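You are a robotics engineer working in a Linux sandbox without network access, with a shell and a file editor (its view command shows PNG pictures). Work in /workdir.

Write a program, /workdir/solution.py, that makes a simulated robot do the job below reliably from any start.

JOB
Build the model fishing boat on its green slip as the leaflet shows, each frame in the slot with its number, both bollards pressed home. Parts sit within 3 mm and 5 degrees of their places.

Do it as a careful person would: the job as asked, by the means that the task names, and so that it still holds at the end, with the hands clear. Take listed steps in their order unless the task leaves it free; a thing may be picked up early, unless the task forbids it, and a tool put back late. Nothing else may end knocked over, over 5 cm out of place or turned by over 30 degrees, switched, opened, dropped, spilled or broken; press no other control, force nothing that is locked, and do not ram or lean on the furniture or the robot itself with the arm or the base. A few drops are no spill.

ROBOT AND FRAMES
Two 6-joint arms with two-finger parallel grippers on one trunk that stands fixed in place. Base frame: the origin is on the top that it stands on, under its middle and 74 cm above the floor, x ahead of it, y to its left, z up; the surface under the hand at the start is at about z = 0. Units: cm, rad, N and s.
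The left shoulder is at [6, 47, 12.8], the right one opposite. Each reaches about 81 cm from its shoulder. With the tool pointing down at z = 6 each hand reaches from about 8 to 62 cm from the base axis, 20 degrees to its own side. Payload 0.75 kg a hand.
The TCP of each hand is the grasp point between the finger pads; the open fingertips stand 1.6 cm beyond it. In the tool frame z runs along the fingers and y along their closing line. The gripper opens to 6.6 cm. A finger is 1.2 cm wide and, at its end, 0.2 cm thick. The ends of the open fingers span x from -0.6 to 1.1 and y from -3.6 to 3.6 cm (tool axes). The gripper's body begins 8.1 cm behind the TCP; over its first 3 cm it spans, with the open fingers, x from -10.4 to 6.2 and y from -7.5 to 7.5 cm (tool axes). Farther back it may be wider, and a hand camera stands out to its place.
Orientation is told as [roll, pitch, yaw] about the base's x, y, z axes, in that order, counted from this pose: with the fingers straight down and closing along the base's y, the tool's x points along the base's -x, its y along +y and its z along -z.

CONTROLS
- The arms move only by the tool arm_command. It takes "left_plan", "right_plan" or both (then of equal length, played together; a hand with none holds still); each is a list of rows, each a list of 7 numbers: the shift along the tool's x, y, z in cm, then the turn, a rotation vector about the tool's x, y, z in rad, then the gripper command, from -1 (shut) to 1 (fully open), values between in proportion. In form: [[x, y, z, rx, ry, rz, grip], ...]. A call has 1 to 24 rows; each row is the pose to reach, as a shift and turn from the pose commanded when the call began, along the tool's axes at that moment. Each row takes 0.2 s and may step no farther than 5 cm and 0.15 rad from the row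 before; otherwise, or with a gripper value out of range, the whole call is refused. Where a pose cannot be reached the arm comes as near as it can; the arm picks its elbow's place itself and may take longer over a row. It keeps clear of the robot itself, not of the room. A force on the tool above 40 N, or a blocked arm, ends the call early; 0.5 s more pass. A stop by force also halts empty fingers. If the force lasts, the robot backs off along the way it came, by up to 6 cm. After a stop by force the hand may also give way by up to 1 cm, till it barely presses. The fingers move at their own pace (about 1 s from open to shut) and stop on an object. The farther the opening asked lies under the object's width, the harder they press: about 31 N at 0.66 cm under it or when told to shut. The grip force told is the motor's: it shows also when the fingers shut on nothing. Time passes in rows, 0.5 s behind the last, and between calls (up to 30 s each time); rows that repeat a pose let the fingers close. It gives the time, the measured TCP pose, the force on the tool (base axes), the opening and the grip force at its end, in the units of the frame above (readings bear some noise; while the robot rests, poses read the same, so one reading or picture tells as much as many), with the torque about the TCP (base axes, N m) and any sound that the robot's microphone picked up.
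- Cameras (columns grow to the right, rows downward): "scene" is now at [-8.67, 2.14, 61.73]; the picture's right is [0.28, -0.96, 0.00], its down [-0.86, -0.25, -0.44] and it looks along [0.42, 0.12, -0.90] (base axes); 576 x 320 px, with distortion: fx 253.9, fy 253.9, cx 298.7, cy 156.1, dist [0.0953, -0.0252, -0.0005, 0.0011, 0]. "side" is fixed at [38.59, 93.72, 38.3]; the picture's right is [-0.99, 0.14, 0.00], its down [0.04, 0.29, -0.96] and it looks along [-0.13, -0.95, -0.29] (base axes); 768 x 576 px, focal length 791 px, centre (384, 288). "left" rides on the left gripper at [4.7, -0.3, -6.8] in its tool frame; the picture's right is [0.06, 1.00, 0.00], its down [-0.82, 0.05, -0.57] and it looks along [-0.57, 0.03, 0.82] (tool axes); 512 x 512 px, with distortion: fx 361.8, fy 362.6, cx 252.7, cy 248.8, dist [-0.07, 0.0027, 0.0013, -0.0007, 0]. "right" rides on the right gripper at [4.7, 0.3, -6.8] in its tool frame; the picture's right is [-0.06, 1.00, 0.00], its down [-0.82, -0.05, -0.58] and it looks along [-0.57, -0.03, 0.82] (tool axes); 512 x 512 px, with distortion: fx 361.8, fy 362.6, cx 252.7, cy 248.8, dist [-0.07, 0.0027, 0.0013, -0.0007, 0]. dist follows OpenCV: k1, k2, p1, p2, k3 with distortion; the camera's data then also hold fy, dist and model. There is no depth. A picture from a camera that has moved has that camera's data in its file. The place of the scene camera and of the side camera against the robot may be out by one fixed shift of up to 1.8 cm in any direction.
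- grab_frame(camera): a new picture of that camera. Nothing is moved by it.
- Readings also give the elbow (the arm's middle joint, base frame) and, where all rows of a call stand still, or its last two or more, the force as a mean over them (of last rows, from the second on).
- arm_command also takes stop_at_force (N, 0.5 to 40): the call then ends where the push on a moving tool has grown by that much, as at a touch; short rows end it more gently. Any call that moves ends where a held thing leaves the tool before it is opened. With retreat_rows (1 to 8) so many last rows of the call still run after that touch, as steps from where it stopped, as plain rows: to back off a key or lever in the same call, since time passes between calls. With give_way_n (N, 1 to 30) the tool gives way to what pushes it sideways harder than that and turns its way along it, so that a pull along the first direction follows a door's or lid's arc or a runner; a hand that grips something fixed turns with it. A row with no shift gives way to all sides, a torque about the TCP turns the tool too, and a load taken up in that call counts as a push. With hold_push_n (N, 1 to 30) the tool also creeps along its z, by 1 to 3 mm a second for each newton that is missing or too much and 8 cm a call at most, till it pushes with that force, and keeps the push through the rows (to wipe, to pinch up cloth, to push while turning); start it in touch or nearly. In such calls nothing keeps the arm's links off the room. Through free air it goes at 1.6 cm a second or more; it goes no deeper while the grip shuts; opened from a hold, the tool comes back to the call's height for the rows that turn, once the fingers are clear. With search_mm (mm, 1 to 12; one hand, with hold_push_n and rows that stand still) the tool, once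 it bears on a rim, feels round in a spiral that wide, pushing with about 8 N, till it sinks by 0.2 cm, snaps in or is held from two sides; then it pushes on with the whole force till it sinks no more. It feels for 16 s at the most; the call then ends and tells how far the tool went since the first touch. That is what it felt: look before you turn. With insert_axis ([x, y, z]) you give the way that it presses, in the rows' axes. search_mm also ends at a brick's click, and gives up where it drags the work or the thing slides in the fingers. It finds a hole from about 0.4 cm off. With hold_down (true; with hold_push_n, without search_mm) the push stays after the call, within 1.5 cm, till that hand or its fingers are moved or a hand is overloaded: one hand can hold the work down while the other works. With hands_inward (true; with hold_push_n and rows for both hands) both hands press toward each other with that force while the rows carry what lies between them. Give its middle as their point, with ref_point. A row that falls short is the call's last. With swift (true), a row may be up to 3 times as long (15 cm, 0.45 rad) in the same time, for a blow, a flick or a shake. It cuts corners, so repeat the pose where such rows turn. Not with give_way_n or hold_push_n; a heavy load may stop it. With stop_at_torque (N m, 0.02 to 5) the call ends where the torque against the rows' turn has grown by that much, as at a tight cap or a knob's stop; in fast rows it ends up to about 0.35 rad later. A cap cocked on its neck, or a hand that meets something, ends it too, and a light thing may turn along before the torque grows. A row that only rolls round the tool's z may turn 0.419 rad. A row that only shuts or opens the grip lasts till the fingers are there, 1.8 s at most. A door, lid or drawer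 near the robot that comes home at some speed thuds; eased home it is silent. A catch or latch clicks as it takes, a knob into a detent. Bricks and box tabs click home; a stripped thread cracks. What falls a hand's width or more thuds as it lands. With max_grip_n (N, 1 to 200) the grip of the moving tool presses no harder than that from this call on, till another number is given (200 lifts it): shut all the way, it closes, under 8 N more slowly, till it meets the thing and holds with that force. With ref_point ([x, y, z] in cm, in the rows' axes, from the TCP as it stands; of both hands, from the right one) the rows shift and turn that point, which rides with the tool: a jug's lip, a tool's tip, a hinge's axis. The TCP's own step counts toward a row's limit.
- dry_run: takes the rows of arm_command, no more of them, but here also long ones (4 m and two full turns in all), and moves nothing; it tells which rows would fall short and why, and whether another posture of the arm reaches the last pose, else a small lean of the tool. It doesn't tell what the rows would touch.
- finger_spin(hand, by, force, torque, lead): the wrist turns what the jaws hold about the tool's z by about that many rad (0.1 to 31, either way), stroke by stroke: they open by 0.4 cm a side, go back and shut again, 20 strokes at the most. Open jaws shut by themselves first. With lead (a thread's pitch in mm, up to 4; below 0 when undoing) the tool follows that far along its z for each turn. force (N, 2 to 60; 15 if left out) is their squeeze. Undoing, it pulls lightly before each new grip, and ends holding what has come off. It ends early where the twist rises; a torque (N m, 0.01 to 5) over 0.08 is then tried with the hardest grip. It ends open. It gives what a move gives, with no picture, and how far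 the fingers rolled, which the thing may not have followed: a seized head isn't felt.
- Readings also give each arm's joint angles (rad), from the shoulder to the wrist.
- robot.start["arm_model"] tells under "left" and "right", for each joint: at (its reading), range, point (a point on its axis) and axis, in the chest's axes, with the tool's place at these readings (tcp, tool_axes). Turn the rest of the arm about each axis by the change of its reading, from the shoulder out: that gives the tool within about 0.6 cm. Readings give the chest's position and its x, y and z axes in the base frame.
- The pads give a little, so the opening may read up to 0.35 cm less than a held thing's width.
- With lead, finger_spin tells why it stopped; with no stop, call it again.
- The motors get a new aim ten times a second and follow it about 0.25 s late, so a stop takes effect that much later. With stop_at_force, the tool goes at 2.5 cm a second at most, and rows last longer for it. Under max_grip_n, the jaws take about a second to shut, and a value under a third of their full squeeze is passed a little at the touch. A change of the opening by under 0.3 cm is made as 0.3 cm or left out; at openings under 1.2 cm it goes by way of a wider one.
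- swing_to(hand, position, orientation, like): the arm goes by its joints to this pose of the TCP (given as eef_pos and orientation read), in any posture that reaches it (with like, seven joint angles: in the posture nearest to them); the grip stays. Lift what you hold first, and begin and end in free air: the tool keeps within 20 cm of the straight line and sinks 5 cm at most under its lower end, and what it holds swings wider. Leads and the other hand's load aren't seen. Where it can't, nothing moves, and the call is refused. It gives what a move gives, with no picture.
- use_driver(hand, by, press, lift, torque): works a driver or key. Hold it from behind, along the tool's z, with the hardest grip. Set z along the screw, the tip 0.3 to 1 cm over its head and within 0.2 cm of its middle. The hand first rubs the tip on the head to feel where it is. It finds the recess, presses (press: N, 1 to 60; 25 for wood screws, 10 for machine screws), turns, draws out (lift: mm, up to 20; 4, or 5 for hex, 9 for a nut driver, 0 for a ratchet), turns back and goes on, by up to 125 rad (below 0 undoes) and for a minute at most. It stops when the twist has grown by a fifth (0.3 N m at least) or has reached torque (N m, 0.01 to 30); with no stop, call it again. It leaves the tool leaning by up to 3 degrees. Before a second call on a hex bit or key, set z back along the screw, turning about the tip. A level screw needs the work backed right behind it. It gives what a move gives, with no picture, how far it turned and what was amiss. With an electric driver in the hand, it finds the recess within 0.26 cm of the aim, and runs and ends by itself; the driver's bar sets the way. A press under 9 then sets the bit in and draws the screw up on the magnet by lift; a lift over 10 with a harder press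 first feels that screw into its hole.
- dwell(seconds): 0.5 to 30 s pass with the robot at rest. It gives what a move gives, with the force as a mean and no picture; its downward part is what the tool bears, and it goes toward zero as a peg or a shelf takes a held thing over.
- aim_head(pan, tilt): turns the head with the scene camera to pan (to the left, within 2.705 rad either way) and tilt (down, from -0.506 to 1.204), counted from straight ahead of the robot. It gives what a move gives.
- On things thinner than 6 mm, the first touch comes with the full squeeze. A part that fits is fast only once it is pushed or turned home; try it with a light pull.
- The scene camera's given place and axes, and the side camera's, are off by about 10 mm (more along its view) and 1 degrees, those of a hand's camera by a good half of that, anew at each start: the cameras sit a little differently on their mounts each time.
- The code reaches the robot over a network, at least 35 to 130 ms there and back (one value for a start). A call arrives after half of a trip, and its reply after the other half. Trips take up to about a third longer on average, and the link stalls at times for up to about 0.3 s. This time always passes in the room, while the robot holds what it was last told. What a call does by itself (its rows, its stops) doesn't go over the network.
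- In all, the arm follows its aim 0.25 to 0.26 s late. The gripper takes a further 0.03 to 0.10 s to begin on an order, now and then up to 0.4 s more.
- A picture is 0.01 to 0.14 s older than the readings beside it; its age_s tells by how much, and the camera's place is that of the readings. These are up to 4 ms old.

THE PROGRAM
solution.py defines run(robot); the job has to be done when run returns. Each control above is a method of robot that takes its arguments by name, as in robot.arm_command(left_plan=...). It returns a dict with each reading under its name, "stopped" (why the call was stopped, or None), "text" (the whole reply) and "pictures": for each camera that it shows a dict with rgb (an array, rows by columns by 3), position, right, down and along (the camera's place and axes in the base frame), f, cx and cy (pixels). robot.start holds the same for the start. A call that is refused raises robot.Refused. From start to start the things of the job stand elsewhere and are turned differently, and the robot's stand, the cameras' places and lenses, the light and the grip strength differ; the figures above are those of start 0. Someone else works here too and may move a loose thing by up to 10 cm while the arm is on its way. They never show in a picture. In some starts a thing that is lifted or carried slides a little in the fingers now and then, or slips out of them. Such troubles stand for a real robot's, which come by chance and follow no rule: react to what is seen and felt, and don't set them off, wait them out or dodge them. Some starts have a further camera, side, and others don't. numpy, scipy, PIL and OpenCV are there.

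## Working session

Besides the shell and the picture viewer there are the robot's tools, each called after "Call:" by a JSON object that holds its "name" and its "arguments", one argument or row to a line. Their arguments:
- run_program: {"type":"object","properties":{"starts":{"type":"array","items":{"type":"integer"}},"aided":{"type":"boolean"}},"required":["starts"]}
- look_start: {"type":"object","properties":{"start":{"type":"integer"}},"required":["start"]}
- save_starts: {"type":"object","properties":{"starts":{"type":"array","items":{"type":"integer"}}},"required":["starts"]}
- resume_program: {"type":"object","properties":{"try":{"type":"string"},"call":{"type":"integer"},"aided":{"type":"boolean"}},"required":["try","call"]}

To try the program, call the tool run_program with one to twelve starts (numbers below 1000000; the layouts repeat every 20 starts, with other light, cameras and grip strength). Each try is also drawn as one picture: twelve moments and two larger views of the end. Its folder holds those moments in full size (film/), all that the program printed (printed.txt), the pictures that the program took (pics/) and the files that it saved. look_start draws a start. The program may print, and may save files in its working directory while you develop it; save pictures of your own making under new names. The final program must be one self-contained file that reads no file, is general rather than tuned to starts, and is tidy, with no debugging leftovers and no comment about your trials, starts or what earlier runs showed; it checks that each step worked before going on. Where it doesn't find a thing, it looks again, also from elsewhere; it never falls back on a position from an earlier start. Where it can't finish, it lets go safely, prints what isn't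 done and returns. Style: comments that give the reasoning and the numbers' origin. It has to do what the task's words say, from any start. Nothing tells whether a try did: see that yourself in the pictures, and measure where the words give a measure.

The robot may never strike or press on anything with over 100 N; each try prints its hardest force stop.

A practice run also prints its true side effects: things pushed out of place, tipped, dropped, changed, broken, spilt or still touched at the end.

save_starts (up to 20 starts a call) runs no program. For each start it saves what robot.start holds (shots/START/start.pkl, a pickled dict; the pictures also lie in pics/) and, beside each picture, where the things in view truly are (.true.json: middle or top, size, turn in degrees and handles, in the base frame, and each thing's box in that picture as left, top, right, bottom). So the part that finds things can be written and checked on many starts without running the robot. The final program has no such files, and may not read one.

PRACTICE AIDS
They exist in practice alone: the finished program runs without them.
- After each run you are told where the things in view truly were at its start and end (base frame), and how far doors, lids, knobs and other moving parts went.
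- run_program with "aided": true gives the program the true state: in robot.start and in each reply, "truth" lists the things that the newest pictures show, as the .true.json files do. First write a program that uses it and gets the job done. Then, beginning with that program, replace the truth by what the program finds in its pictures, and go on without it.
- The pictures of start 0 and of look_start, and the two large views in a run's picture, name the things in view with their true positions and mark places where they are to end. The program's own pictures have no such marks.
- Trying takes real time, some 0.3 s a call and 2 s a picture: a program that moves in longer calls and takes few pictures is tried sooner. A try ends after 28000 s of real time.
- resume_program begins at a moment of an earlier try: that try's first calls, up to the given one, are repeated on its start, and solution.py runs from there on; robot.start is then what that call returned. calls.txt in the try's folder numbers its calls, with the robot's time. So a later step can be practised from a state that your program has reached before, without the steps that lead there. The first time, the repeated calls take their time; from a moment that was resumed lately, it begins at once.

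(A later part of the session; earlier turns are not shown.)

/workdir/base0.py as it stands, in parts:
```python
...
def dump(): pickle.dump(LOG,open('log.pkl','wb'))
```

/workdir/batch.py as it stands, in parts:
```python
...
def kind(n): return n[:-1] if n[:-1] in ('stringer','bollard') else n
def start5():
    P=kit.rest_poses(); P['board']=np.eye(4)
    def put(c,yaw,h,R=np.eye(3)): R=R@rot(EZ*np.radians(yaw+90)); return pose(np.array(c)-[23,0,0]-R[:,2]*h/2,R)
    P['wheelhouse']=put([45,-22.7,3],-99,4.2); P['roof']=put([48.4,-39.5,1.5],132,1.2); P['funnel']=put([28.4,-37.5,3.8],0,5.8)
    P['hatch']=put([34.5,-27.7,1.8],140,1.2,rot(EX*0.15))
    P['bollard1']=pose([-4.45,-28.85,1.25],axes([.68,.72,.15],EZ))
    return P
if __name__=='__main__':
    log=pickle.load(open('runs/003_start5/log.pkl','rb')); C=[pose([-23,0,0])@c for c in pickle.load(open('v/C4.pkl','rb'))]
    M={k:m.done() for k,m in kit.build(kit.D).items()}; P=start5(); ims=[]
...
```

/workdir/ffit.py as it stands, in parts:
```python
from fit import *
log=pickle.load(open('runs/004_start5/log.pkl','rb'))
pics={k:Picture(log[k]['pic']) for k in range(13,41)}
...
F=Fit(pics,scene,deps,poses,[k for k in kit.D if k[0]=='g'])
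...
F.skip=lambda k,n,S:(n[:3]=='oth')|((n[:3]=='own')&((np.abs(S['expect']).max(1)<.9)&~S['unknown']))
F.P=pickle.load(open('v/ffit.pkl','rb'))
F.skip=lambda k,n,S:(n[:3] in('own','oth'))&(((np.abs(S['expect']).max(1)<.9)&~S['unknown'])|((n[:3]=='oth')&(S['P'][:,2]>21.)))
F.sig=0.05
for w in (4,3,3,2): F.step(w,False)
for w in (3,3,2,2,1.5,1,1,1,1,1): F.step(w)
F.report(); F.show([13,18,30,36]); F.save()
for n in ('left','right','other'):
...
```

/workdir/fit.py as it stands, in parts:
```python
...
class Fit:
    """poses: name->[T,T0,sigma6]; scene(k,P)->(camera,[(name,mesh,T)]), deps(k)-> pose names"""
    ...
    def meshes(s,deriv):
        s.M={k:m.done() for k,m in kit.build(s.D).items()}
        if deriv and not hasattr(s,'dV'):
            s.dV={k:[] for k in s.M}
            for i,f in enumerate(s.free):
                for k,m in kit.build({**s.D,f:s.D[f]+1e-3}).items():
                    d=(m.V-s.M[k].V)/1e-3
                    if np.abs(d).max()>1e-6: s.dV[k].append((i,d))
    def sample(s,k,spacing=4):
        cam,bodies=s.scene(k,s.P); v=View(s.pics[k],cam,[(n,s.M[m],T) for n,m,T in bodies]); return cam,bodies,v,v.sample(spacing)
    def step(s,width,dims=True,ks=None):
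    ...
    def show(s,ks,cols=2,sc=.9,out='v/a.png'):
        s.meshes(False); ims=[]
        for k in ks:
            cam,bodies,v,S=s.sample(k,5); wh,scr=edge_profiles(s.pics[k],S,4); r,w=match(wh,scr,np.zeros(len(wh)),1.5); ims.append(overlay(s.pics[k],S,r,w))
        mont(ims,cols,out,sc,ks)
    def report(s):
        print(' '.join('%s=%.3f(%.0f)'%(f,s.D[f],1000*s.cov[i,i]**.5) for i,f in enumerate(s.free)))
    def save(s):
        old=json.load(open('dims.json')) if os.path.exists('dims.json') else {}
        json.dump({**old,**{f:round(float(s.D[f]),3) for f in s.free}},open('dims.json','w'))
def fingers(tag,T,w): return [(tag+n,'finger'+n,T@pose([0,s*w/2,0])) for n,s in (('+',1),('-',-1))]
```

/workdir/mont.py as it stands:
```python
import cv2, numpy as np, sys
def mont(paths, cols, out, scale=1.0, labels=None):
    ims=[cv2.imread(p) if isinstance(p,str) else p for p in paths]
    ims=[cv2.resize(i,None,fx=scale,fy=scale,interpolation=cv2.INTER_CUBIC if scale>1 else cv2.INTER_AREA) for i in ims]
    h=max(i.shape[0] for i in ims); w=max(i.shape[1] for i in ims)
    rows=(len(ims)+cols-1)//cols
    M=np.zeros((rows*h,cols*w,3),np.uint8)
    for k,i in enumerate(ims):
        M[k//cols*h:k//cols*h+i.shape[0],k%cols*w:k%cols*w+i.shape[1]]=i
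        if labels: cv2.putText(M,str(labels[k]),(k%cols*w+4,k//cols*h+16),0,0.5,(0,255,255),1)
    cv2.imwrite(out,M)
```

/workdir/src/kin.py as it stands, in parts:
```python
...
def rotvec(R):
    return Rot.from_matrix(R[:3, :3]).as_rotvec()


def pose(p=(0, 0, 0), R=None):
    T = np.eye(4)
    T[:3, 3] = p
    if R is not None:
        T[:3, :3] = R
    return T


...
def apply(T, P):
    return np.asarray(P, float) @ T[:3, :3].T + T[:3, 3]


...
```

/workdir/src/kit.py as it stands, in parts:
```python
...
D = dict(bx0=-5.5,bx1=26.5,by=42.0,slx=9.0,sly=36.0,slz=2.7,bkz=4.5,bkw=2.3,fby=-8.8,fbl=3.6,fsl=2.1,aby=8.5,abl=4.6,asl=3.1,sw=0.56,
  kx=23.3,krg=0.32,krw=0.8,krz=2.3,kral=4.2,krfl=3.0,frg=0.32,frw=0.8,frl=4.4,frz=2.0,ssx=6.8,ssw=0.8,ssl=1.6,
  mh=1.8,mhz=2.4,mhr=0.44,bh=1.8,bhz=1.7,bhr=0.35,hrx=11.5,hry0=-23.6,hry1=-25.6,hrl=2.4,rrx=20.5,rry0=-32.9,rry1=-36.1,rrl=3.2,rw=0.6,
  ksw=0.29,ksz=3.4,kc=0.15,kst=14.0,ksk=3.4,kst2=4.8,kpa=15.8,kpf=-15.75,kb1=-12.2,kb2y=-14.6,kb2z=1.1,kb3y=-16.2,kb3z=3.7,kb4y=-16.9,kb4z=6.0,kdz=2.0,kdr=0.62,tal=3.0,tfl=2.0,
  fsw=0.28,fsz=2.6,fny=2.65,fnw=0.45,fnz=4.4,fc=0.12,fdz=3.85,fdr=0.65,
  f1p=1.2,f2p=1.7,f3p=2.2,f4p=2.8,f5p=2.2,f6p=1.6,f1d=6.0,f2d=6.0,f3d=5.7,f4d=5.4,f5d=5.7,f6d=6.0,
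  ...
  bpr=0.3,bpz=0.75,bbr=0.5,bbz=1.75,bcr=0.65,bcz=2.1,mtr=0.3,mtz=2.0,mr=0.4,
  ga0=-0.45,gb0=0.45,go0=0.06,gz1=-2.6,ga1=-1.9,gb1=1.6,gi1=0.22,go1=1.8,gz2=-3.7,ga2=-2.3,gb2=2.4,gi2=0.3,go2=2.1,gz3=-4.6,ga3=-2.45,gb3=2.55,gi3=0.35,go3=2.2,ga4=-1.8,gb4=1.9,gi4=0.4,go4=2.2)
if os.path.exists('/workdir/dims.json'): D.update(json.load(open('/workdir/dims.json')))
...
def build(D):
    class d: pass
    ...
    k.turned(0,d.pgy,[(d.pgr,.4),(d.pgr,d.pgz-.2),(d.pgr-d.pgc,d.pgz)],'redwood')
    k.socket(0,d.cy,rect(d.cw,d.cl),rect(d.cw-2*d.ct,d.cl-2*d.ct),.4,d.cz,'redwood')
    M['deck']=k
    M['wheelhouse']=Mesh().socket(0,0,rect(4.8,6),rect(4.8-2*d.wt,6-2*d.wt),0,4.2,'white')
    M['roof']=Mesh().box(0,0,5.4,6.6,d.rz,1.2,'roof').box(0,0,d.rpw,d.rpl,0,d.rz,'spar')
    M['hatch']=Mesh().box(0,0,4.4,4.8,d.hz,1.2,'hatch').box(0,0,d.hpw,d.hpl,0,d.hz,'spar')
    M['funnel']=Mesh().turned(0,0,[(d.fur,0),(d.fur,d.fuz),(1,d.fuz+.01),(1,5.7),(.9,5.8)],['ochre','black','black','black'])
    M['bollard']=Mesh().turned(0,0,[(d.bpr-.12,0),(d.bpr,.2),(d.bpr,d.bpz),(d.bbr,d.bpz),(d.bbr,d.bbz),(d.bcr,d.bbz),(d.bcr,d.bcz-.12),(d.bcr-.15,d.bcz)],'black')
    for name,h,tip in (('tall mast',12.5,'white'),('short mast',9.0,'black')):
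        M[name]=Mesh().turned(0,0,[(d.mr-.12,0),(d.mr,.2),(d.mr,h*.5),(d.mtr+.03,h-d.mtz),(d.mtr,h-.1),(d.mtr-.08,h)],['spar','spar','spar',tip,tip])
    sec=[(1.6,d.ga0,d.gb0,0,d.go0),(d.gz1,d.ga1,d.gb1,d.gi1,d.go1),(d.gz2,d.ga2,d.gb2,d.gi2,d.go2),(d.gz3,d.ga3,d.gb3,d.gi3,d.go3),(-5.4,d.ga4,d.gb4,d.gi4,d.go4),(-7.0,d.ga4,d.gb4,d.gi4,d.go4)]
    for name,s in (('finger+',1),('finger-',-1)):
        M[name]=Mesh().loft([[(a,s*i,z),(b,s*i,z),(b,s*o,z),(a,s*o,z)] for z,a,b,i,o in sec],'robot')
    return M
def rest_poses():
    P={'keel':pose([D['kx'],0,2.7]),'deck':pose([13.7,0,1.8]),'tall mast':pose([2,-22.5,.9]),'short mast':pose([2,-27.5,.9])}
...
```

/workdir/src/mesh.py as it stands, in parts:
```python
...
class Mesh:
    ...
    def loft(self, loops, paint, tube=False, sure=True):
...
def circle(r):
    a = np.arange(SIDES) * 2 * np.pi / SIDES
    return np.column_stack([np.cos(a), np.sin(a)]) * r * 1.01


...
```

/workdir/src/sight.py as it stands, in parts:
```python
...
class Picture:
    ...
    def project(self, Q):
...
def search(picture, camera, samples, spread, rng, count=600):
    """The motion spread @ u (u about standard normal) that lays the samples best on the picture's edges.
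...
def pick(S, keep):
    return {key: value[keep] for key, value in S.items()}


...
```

View /workdir/v/a.png

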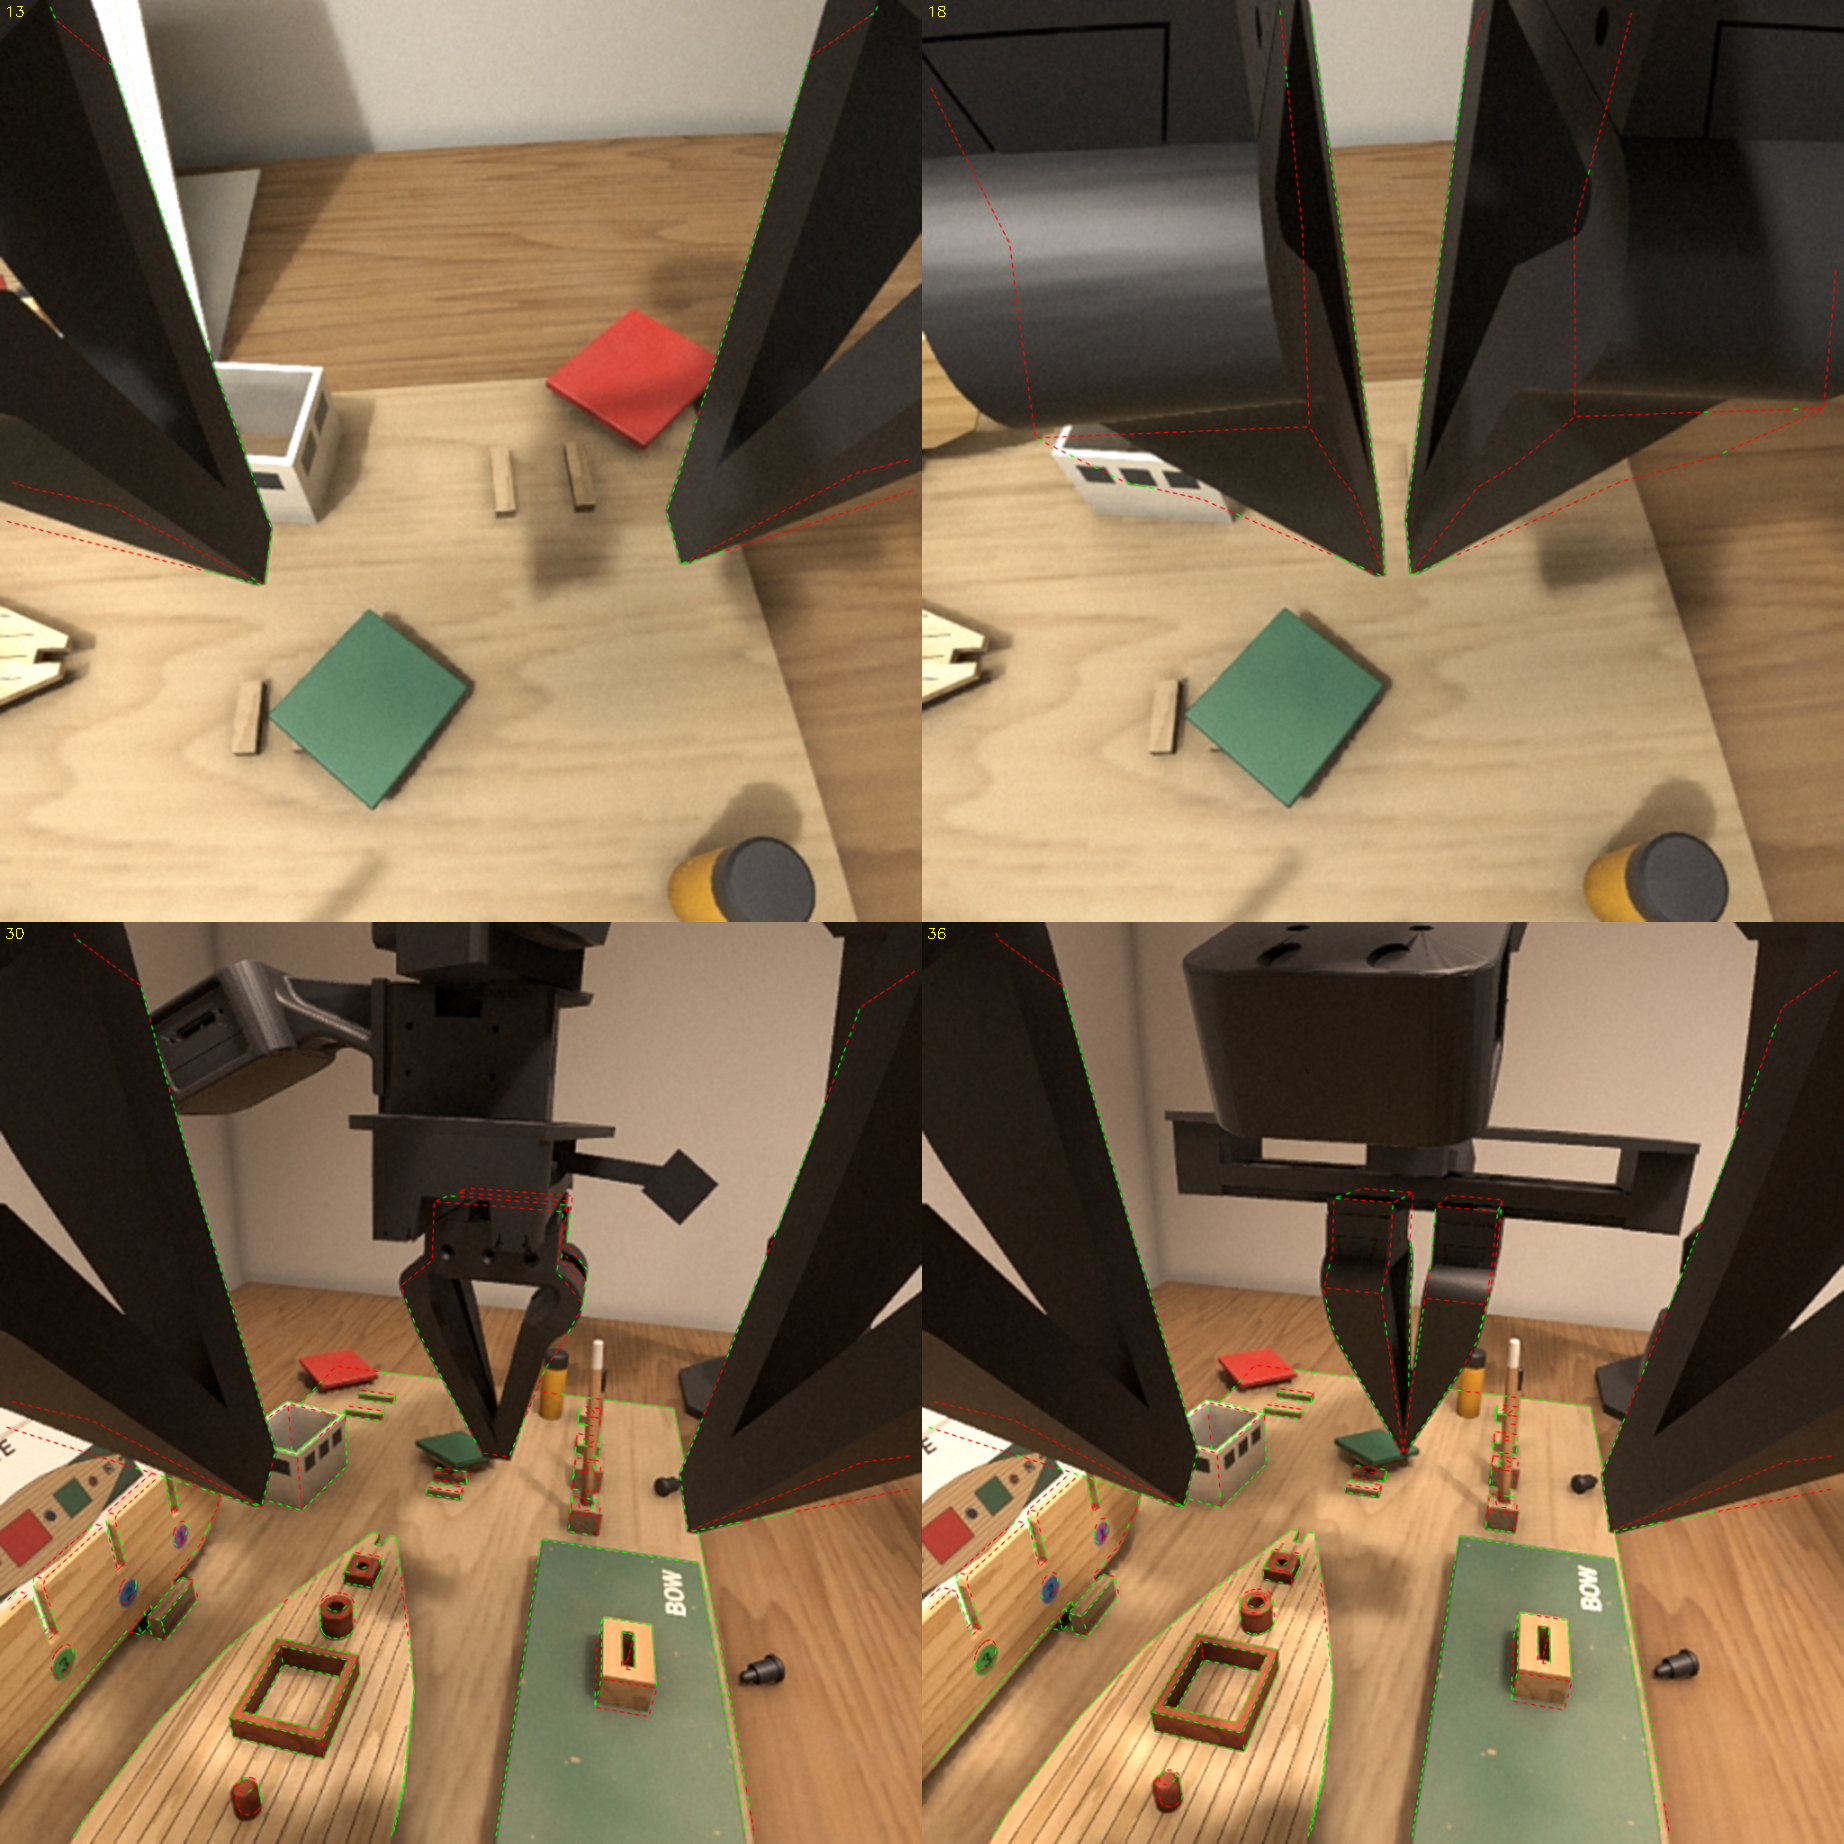

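```bash
cd /workdir && python3 - <<'EOF'
s=open('src/kit.py').read()
s=s.replace("  ga0=-0.45,","  gc1=1.55,gc2=2.0,gc3=2.6,ga0=-0.45,")
a=s.index("    sec=[");b=s.index("    return M\n")
s=s[:a]+"""    sec=[(1.6,d.ga0,d.gb0,d.gb0,0,d.go0),(d.gz1,d.ga1,d.gb1,d.gc1,d.gi1,d.go1),(d.gz2,d.ga2,d.gb2,d.gc2,d.gi2,d.go2),(d.gz3,d.ga3,d.gb3,d.gc3,d.gi3,d.go3),(-5.4,d.ga4,d.gb4,d.gb4,d.gi4,d.go4),(-7.0,d.ga4,d.gb4,d.gb4,d.gi4,d.go4)]
    for name,s in (('finger+',1),('finger-',-1)):
        M[name]=Mesh().loft([[(a,s*i,z),(b,s*i,z),(c,s*o,z),(a,s*o,z)] for z,a,b,c,i,o in sec],'robot')
"""+s[b:]
open('src/kit.py','w').write(s)
s=open('ffit.py').read()
s=s.replace("for w in (4,3,3,2): F.step(w,False)","").replace("(3,3,2,2,1.5,1,1,1,1,1)","(6,5,4,3,3,2,2,1.5,1,1,1,1,1)").replace("F.show([13,18,30,36])","F.show([15,25,31,40],2,.7)")
open('ffit.py','w').write(s)
EOF
python3 ffit.py | tail -5
```

```text
width 1 rms 0.420 weight 13179
gc1=1.590(14) gc2=1.950(22) gc3=2.709(18) ga0=-0.210(14) gb0=0.784(14) go0=0.136(14) gz1=-2.473(32) ga1=-1.701(18) gb1=1.715(32) gi1=0.404(5) go1=1.937(19) gz2=-3.457(35) ga2=-2.083(20) gb2=2.199(26) gi2=0.513(6) go2=2.243(20) gz3=-4.700(14) ga3=-2.546(16) gb3=2.656(42) gi3=0.639(5) go3=2.322(15) ga4=-1.609(20) gb4=1.834(29) gi4=0.598(10) go4=2.330(19)
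left [ 0.076  0.301 -0.723] [ 0.001  0.003 -0.003] [0.006 0.016 0.009 0.002 0.001 0.   ]
right [ 0.319  0.065 -1.01 ] [ 0.008 -0.011 -0.007] [0.009 0.017 0.011 0.002 0.001 0.001]
other [-0.553  1.31   0.608] [ 0.032  0.    -0.01 ] [0.013 0.072 0.05  0.005 0.002 0.003]
```

View /workdir/v/a.png

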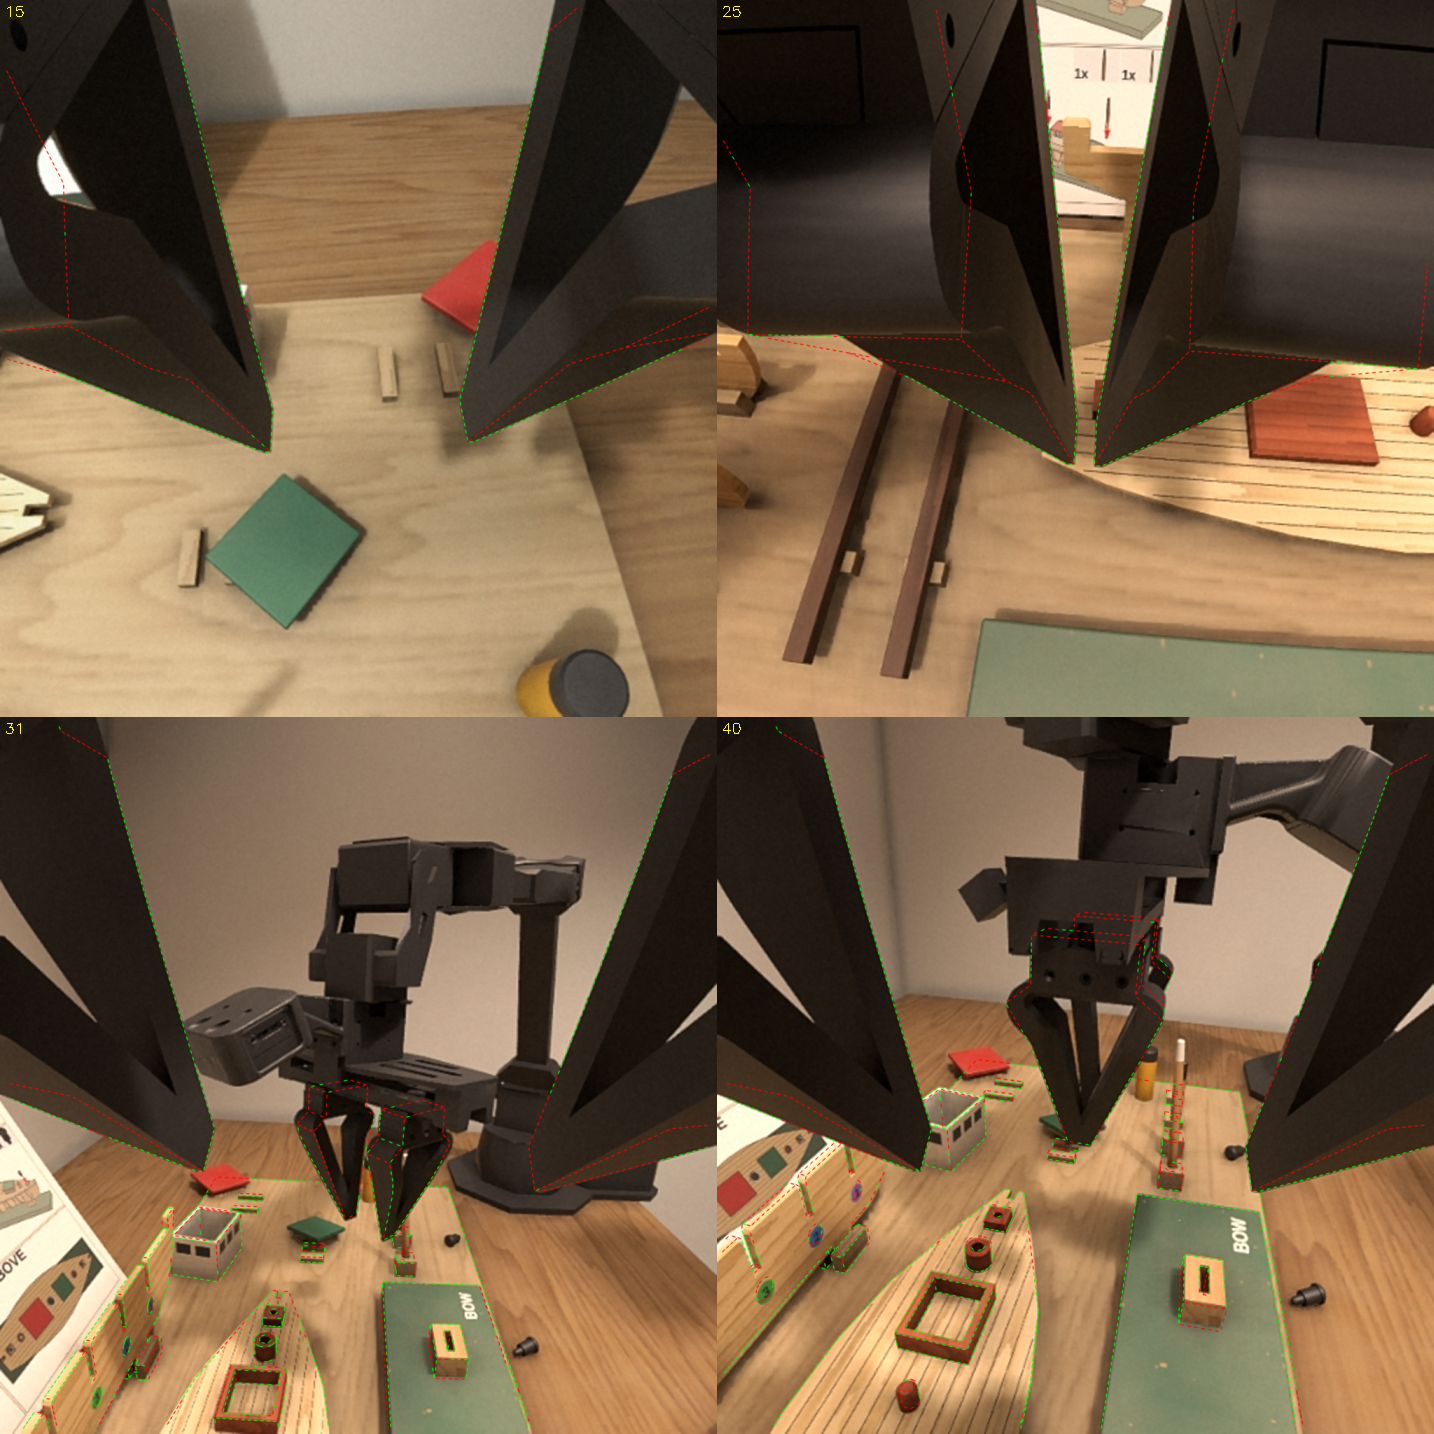

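```bash
cd /workdir && cat > dfit.py <<'EOF'
from fit import *
log=pickle.load(open('runs/003_start5/log.pkl','rb')); n3=len(log); log+=pickle.load(open('runs/004_start5/log.pkl','rb'))[:13]
pics={k:Picture(l['pic']) for k,l in enumerate(log)}
B=pose([-23,0,0]); P0=start5(); FP=pickle.load(open('v/ffit.pkl','rb')); C=[B@c for c in pickle.load(open('v/C4.pkl','rb'))]
poses={n:(T,[.1,.1,.05,.03,.03,.03] if n not in('hatch','bollard1') else [.3]*3+[.1]*3) for n,T in P0.items() if n!='board'}
for n in ('keel','deck'): poses[n]=(P0[n],[.05,.05,.003,.0005,.01,.005])
for k in pics: poses[f'c{k}']=(C[k] if k<n3 else B@log[k]['T']@FP[log[k]['hand']],[1]*3+[.05]*3)
def scene(k,P):
    l=log[k]; cam=P[f'c{k}']
    return cam,fingers('own',cam@inv(FP[l['hand']]),l['w'])+[(n,kind(n),P.get(n,P0[n])) for n in P0]
deps=lambda k:[f'c{k}']+[n for n in P0 if n!='board']
F=Fit(pics,scene,deps,poses,[k for k in kit.D if k[0]!='g' and k not in('kx',)],.1)
F.skip=lambda k,n,S:(n[:3]=='own')|(k>=n3 and n=='tall mast')
rng=np.random.default_rng(0); F.meshes(False)
def adj(T):
    R=T[:3,:3]; p=T[:3,3]; return np.block([[R,np.cross(p,R.T).T],[np.zeros((3,3)),R]])
def find(k,centre,sig):
    cam,bodies,v,S=F.sample(k); own=[i for i,n in enumerate(v.names) if n[:3]!='own']
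    def samples(sc):
        S=v.sample(10,sc); return pick(S,np.isin(S['owner'],own))
    L=adj(centre)*sig; u,sc=search(pics[k],cam,samples,L,rng); e=u*sig
    return centre@pose(e[:3],rot(e[3:]))@inv(centre)
if __name__=='__main__':
  if os.path.exists('v/dfit.pkl'): F.P.update(pickle.load(open('v/dfit.pkl','rb')))
  else:
    for k in pics:
        for it in range(0 if k>=n3 else 2,3): c=f'c{k}'; F.P[c]=inv(find(k,F.P[c],np.array([.5,.5,.5,.025,.025,.025])/(1+2*it)))@F.P[c]
    for w in (3,2): F.step(w,False)
  for w in eval(sys.argv[1]): F.step(w)
  print({k:round(float(v),2) for k,v in F.stat.items()})
  F.report(); F.save(); pickle.dump(F.P,open('v/dfit.pkl','wb'))
  for n in P0:
    if n!='board': D=inv(P0[n])@F.P[n]; print(n,D[:3,3],np.degrees(rotvec(D)))
  F.show(eval(sys.argv[2]))
EOF
time python3 dfit.py "(3,2,2,1.5,1.5,1,1)" "[3,25,47,7]"
```

```text
width 3 rms 1.073 weight 62853
width 2 rms 0.777 weight 62501
width 3 rms 0.927 weight 66700
width 2 rms 0.592 weight 71889
width 2 rms 0.549 weight 73722
width 1.5 rms 0.466 weight 71696
width 1.5 rms 0.456 weight 72085
width 1 rms 0.362 weight 65967
width 1 rms 0.352 weight 66509
{0: 0.49, 1: 0.57, 2: 0.49, 3: 0.57, 4: 0.58, 5: 0.49, 6: 0.43, 7: 0.56, 8: 0.5, 9: 0.43, 10: 0.59, 11: 0.46, 12: 0.44, 13: 0.42, 14: 0.49, 15: 0.48, 16: 0.51, 17: 0.47, 18: 0.53, 19: 0.39, 20: 0.56, 21: 0.31, 22: 0.38, 23: 0.48, 24: 0.48, 25: 0.48, 26: 0.5, 27: 0.5, 28: 0.48, 29: 0.49, 30: 0.51, 31: 0.48, 32: 0.53, 33: 0.55, 34: 0.42, 35: 0.52, 36: 0.6, 37: 0.49, 38: 0.55, 39: 0.54, 40: 0.52, 41: 0.45, 42: 0.52, 43: 0.47, 44: 0.45, 45: 0.58, 46: 0.53, 47: 0.61, 48: 0.63, 49: 0.62, 50: 0.61, 51: 0.55, 52: 0.56, 53: 0.53, 54: 0.6, 55: 0.59, 56: 0.5, 57: 0.55, 58: 0.62, 59: 0.59, 60: 0.57, 61: 0.56, 62: 0.39, 63: 0.01, 64: 0.38, 65: 0.31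, 66: 0.31, 67: 0.44, 68: 0.44, 69: 0.45, 70: 0.38, 71: 0.45, 72: 0.43, 73: 0.5, 74: 0.54, 75: 0.51, 76: 0.45}
bx0=-5.467(3) bx1=26.497(6) by=41.971(5) slx=8.935(4) sly=35.895(10) slz=2.846(5) bkz=4.690(6) bkw=2.205(5) fby=-8.806(6) fbl=3.409(9) fsl=2.040(17) aby=8.789(6) abl=4.427(10) asl=3.057(22) sw=0.526(7) krg=0.279(7) krw=0.676(7) krz=2.316(7) kral=3.993(14) krfl=2.989(13) frg=0.305(4) frw=0.683(4) frl=4.381(8) frz=2.295(6) ssx=6.514(6) ssw=0.792(11) ssl=1.587(11) mh=1.984(5) mhz=2.691(8) mhr=0.443(6) bh=1.787(7) bhz=1.702(11) bhr=0.340(6) hrx=11.519(8) hry0=-23.512(7) hry1=-25.502(11) hrl=2.404(14) rrx=20.535(12) rry0=-32.909(9) rry1=-36.106(9) rrl=3.181(17) rw=0.769(6) ksw=0.265(3) ksz=3.310(8) kc=0.181(9) kst=13.982(9) ksk=3.364(22) kst2=4.749(22) kpa=15.755(14) kpf=-15.842(16) kb1=-12.217(79) kb2y=-14.738(39) kb2z=0.969(40) kb3y=-16.383(29) kb3z=3.481(61) kb4y=-17.055(25) kb4z=6.003(89) kdz=1.899(6) kdr=0.633(3) tal=3.024(47) tfl=2.033(41) fsw=0.249(5) fsz=2.624(16) fny=2.597(3) fnw=0.426(3) fnz=4.367(6) fc=0.107(6) fdz=3.896(6) fdr=0.638(4) f1p=1.334(15) f2p=1.680(22) f3p=2.390(31) f4p=3.140(38) f5p=2.210(30) f6p=1.496(21) f1d=6.077(86) f2d=5.914(75) f3d=5.653(58) f4d=5.455(33) f5d=5.630(55) f6d=5.959(83) d0=0.724(5) d1y=-11.162(69) d1=3.062(27) d2=4.606(5) d3=5.407(5) d4=5.598(5) d5=5.198(5) d6=4.397(6) d7y=14.031(64) d7=3.689(20) d8=2.693(8) dnw=0.282(4) dna=15.761(16) dnf=-15.770(11) pay=14.001(6) pfy=-13.009(6) pw=0.792(2) pz=1.192(5) pr=0.310(4) say=10.805(7) sfy=-9.206(6) sr=0.793(2) sri=0.400(4) sz=1.803(5) ply=5.404(6) plw=4.116(8) pll=5.310(8) plz=1.105(21) plc=0.174(26) pgy=0.201(7) pgr=0.485(4) pgz=1.705(9) pgc=0.134(7) cy=-4.602(6) cw=3.981(5) cl=4.392(5) ct=0.392(3) cz=1.691(4) wt=0.306(3) rz=0.809(7) rpw=4.091(63) rpl=5.354(44) hz=0.821(11) hpw=3.126(51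) hpl=3.487(54) fur=0.971(2) fuz=4.628(15) bpr=0.291(8) bpz=0.684(15) bbr=0.530(6) bbz=1.792(15) bcr=0.664(9) bcz=2.144(16) mtr=0.285(4) mtz=1.929(46) mr=0.393(3)
keel [ 0.064  0.016 -0.019] [ 0.016 -0.597 -0.017]
deck [ 0.009 -0.003  0.01 ] [ 0.005 -0.317  0.063]
tall mast [-0.008 -0.015  0.024] [-0.046 -0.073  0.023]
short mast [ 0.024  0.004 -0.026] [ 0.027 -0.305 -0.435]
frame1 [0.008 0.025 0.012] [ 0.263 -0.08   0.055]
frame6 [ 0.007 -0.001  0.014] [-0.08  -0.072 -0.005]
frame4 [ 0.004 -0.01   0.024] [-0.233 -0.072 -0.021]
frame2 [ 0.004 -0.008  0.021] [-0.174 -0.096  0.025]
frame5 [ 0.001 -0.027  0.025] [-0.412 -0.055 -0.008]
frame3 [ 0.003 -0.062  0.032] [-0.862 -0.094 -0.019]
stringer1 [-0.001  0.013  0.01 ] [-0.157 -0.123  0.006]
stringer2 [-0.01   0.001  0.006] [-0.09   0.841  0.006]
wheelhouse [0.041 0.003 0.046] [ 0.105 -0.323 -0.192]
roof [-0.053  0.047 -0.02 ] [ 0.221 -0.006  0.091]
funnel [0.004 0.006 0.018] [0.101 0.016 0.831]
hatch [ 0.034  0.033 -0.015] [-0.085 -0.271 -0.468]
bollard1 [0.261 0.13  0.049] [ 1.587 -1.856 -0.087]
real	1m28.453s
user	2m4.416s
sys	0m1.383s
```

View /workdir/v/a.png

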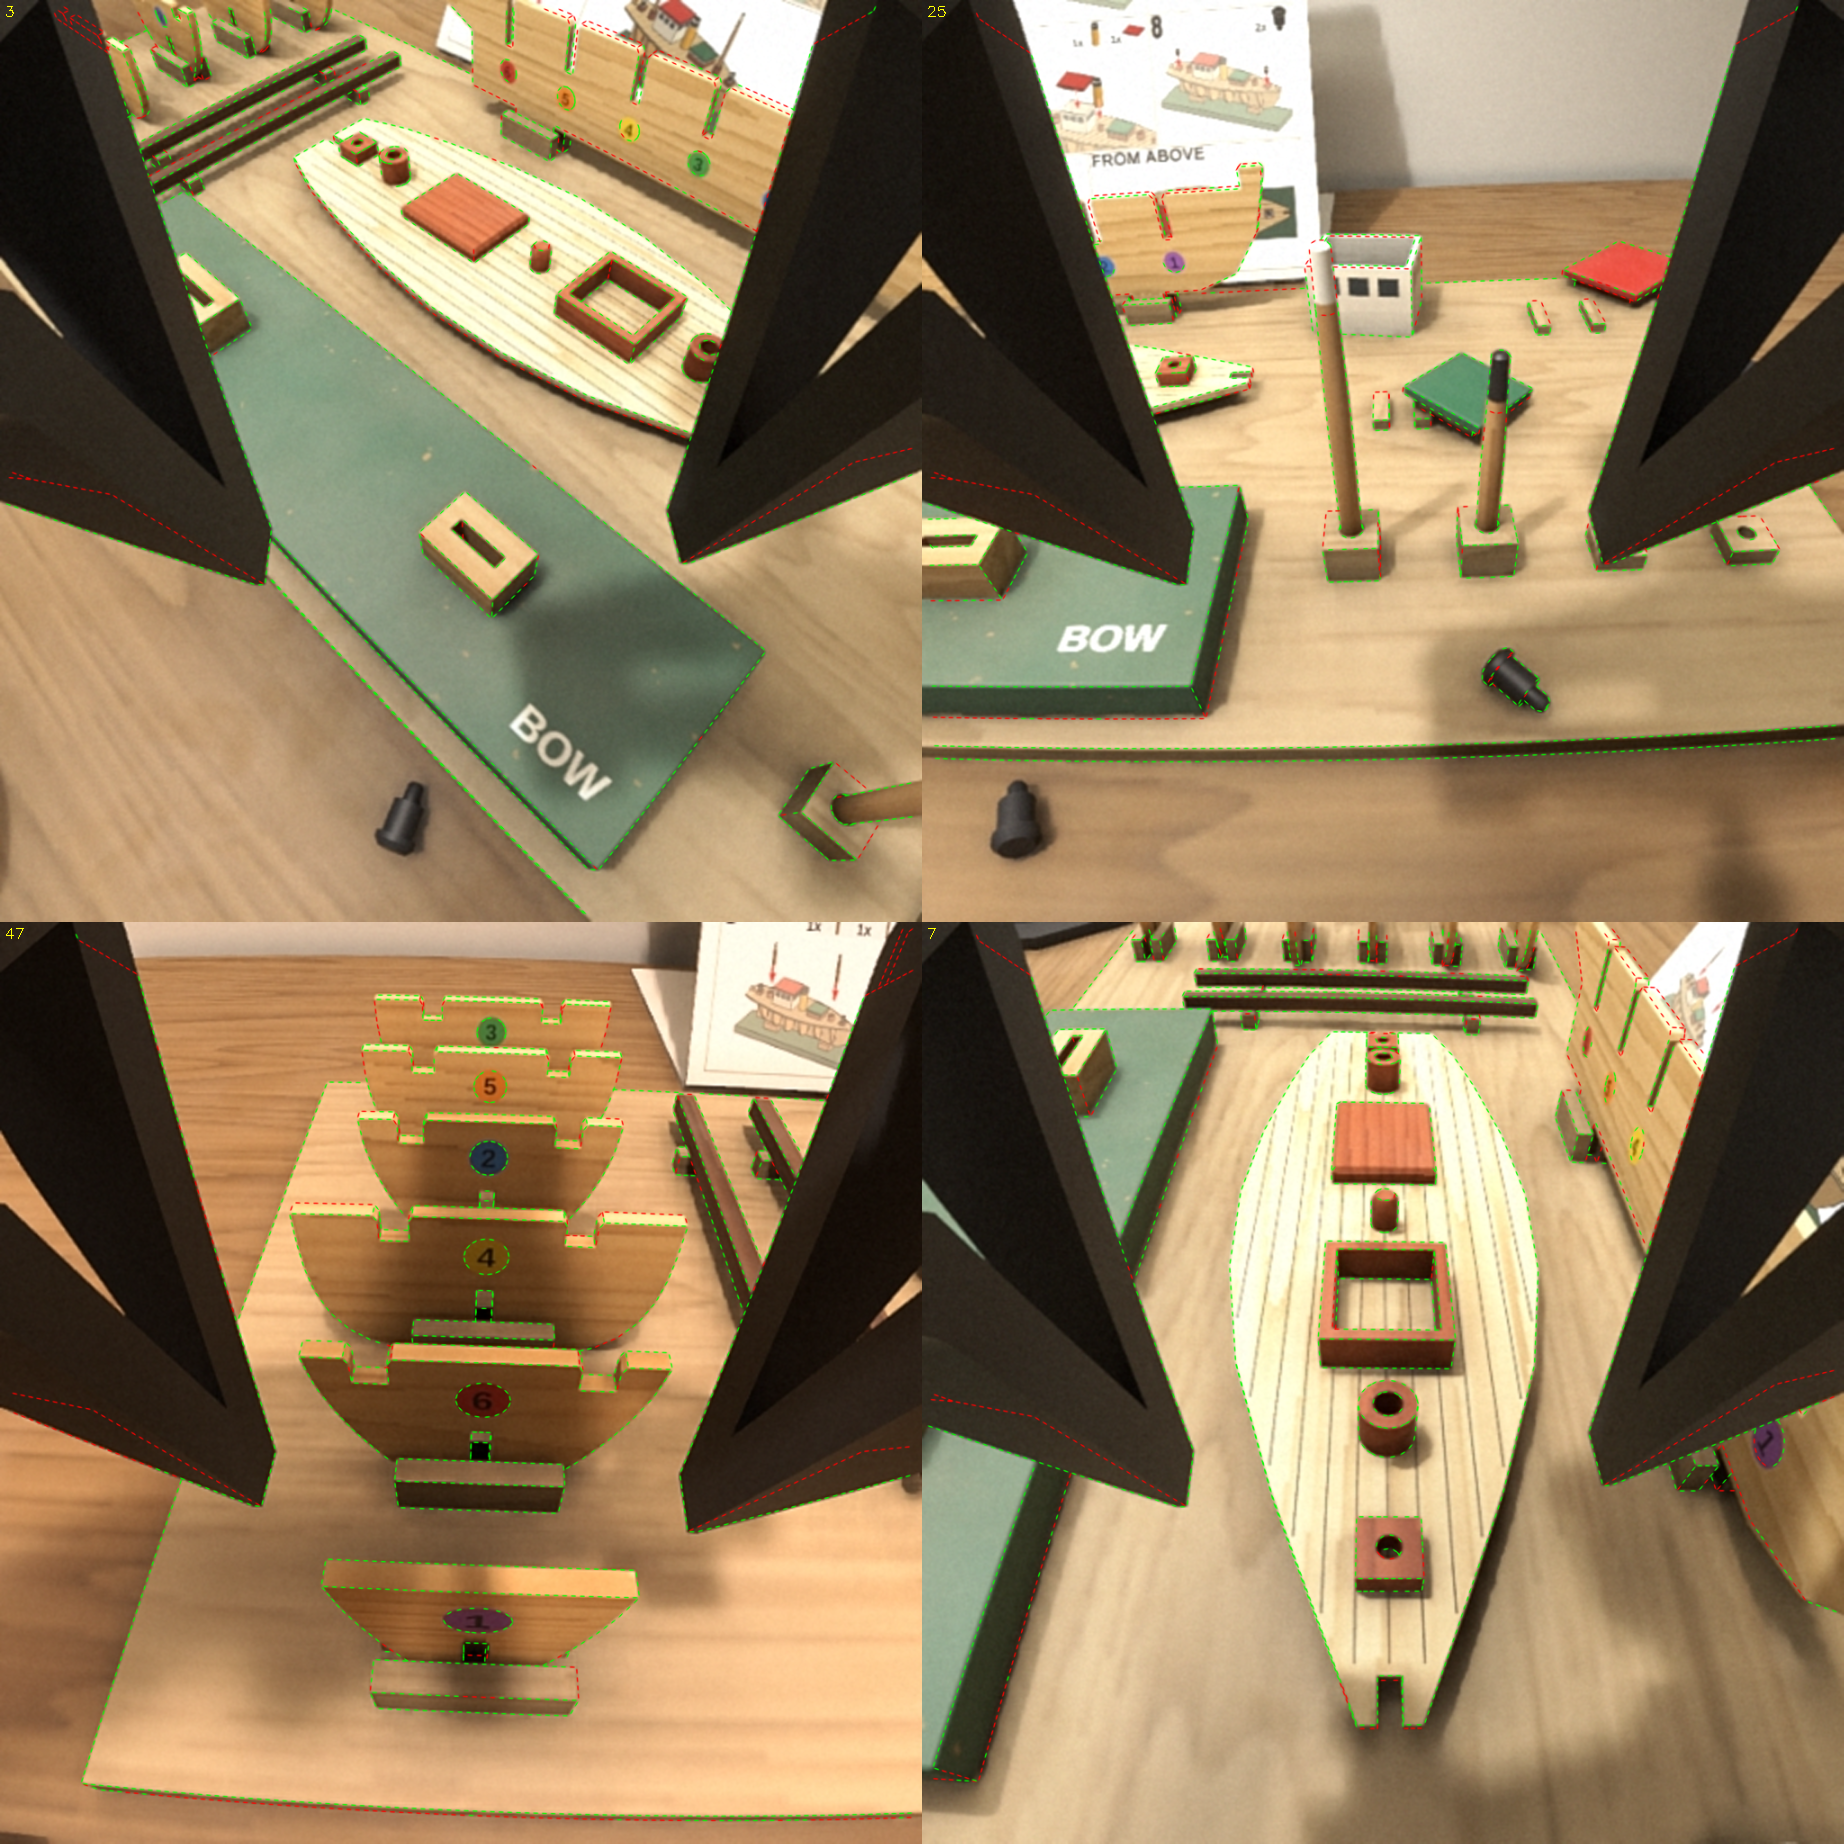

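```bash
cd /workdir && python3 - <<'EOF'
import pickle
log=pickle.load(open('runs/003_start5/log.pkl','rb'))+pickle.load(open('runs/004_start5/log.pkl','rb'))[:13]
print([(k,l['tag']) for k,l in enumerate(log)])
EOF
python3 dfit.py "(1,1)" "[13,15,40,42,66,68,69,70,72]" | tail -18 | head -1; python3 - <<'EOF'
import cv2
im=cv2.imread('/workdir/v/a.png'); print(im.shape)
EOF
```

```text
[(0, 'slipblock'), (1, 'slipblock'), (2, 'slipblock'), (3, 'slip'), (4, 'slip'), (5, 'slip'), (6, 'deck'), (7, 'deck'), (8, 'deck'), (9, 'deck'), (10, 'deck'), (11, 'deck'), (12, 'keel'), (13, 'keel'), (14, 'keel'), (15, 'keel'), (16, 'wh'), (17, 'wh'), (18, 'wh'), (19, 'wh'), (20, 'wh'), (21, 'roof'), (22, 'roof'), (23, 'hatch'), (24, 'funnel'), (25, 'masts'), (26, 'masts'), (27, 'bh'), (28, 'boll'), (29, 'boll'), (30, 'over'), (31, 'over'), (32, 'over'), (33, 'slipblock'), (34, 'slipblock'), (35, 'slipblock'), (36, 'slip'), (37, 'deck'), (38, 'deck'), (39, 'deck'), (40, 'deck'), (41, 'deck'), (42, 'keel'), (43, 'keel'), (44, 'keel'), (45, 'keel'), (46, 'fr'), (47, 'fr'), (48, 'fr'), (49, 'fr'), (50, 'fr'), (51, 'fr'), (52, 'fr'), (53, 'fr'), (54, 'fr'), (55, 'fr'), (56, 'str'), (57, 'str'), (58, 'str'), (59, 'over'), (60, 'over'), (61, 'over'), (62, 'leaf'), (63, 'leaf'), (64, 'roof'), (65, 'roof'), (66, 'hatch'), (67, 'boll'), (68, 'boll'), (69, 'bh'), (70, 'masts'), (71, 'masts'), (72, 'deck'), (73, 'block'), (74, 'peg'), (75, 'pad'), (76, 'post')]
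bx0=-5.467(3) bx1=26.486(6) by=41.972(5) slx=8.934(4) sly=35.902(10) slz=2.854(5) bkz=4.701(6) bkw=2.204(5) fby=-8.807(6) fbl=3.405(8) fsl=2.039(17) aby=8.791(6) abl=4.423(10) asl=3.053(22) sw=0.525(7) krg=0.281(7) krw=0.679(7) krz=2.307(7) kral=3.987(14) krfl=2.990(13) frg=0.305(3) frw=0.683(4) frl=4.380(8) frz=2.296(6) ssx=6.507(5) ssw=0.787(10) ssl=1.588(11) mh=1.984(5) mhz=2.699(8) mhr=0.444(6) bh=1.786(7) bhz=1.704(11) bhr=0.340(6) hrx=11.515(8) hry0=-23.510(7) hry1=-25.501(10) hrl=2.399(13) rrx=20.526(11) rry0=-32.907(9) rry1=-36.105(9) rrl=3.178(17) rw=0.770(6) ksw=0.265(3) ksz=3.294(8) kc=0.192(9) kst=13.984(9) ksk=3.361(22) kst2=4.743(22) kpa=15.748(14) kpf=-15.842(16) kb1=-12.232(79) kb2y=-14.729(39) kb2z=0.933(40) kb3y=-16.359(28) kb3z=3.400(60) kb4y=-17.070(25) kb4z=6.041(89) kdz=1.881(6) kdr=0.632(3) tal=3.043(44) tfl=2.040(41) fsw=0.249(5) fsz=2.626(16) fny=2.597(3) fnw=0.426(3) fnz=4.367(6) fc=0.110(6) fdz=3.896(6) fdr=0.638(4) f1p=1.334(19) f2p=1.694(21) f3p=2.431(35) f4p=3.227(48) f5p=2.226(29) f6p=1.500(18) f1d=6.123(87) f2d=5.861(73) f3d=5.596(56) f4d=5.411(39) f5d=5.591(52) f6d=5.939(81) d0=0.722(5) d1y=-11.232(69) d1=3.035(27) d2=4.606(5) d3=5.408(5) d4=5.599(5) d5=5.198(5) d6=4.398(6) d7y=14.048(64) d7=3.685(19) d8=2.694(8) dnw=0.282(4) dna=15.763(16) dnf=-15.766(11) pay=14.002(6) pfy=-13.007(6) pw=0.792(2) pz=1.192(5) pr=0.310(4) say=10.806(7) sfy=-9.205(6) sr=0.793(2) sri=0.400(4) sz=1.803(5) ply=5.403(6) plw=4.118(8) pll=5.313(8) plz=1.117(21) plc=0.191(26) pgy=0.200(7) pgr=0.486(4) pgz=1.705(9) pgc=0.135(7) cy=-4.603(6) cw=3.981(5) cl=4.390(5) ct=0.392(3) cz=1.690(4) wt=0.307(3) rz=0.812(7) rpw=4.093(68) rpl=5.349(44) hz=0.827(11) hpw=3.134(51) hpl=3.487(54) fur=0.972(2) fuz=4.630(16) bpr=0.291(8) bpz=0.685(15) bbr=0.530(6) bbz=1.796(15) bcr=0.664(9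) bcz=2.147(16) mtr=0.285(4) mtz=1.908(44) mr=0.393(3)
(4610, 1844, 3)
```

```bash
cd /workdir && cat > dshow.py <<'EOF'
from dfit import *
F.P.update(pickle.load(open('v/dfit.pkl','rb'))); F.meshes(False); ims=[]
for k,P,half in eval(sys.argv[1]):
    cam,bodies,v,S=F.sample(k,4); pic=pics[k]; u=pic.project(apply(inv(cam),np.array([P],float)))[0]; sc=600/(2*half)
    A=np.array([[-sc,0,300+u[0]*sc],[0,-sc,300+u[1]*sc]]); im=cv2.warpAffine(np.ascontiguousarray(pic.rgb[...,::-1]),A,(600,600),flags=cv2.INTER_CUBIC)
    for p in S['uv']@A[:,:2].T+A[:,2]: cv2.circle(im,tuple((p*16).astype(int)),18,(255,255,0),-1,cv2.LINE_AA,4)
    ims.append(im)
mont(ims,3,'v/a.png')
EOF
python3 dshow.py "[(13,[23.3,-13,5],110),(42,[23.3,12,6],110),(43,[23.3,9,6],110),(68,[-4.3,-28.8,1.3],40),(71,[2,-27.5,8],70),(66,[11.5,-27.7,1.8],70),(73,[0,-8.8,4],60),(74,[13.7,2,3],80),(76,[23.3,-16.4,9],70)]"
```

```text
(no output)
```

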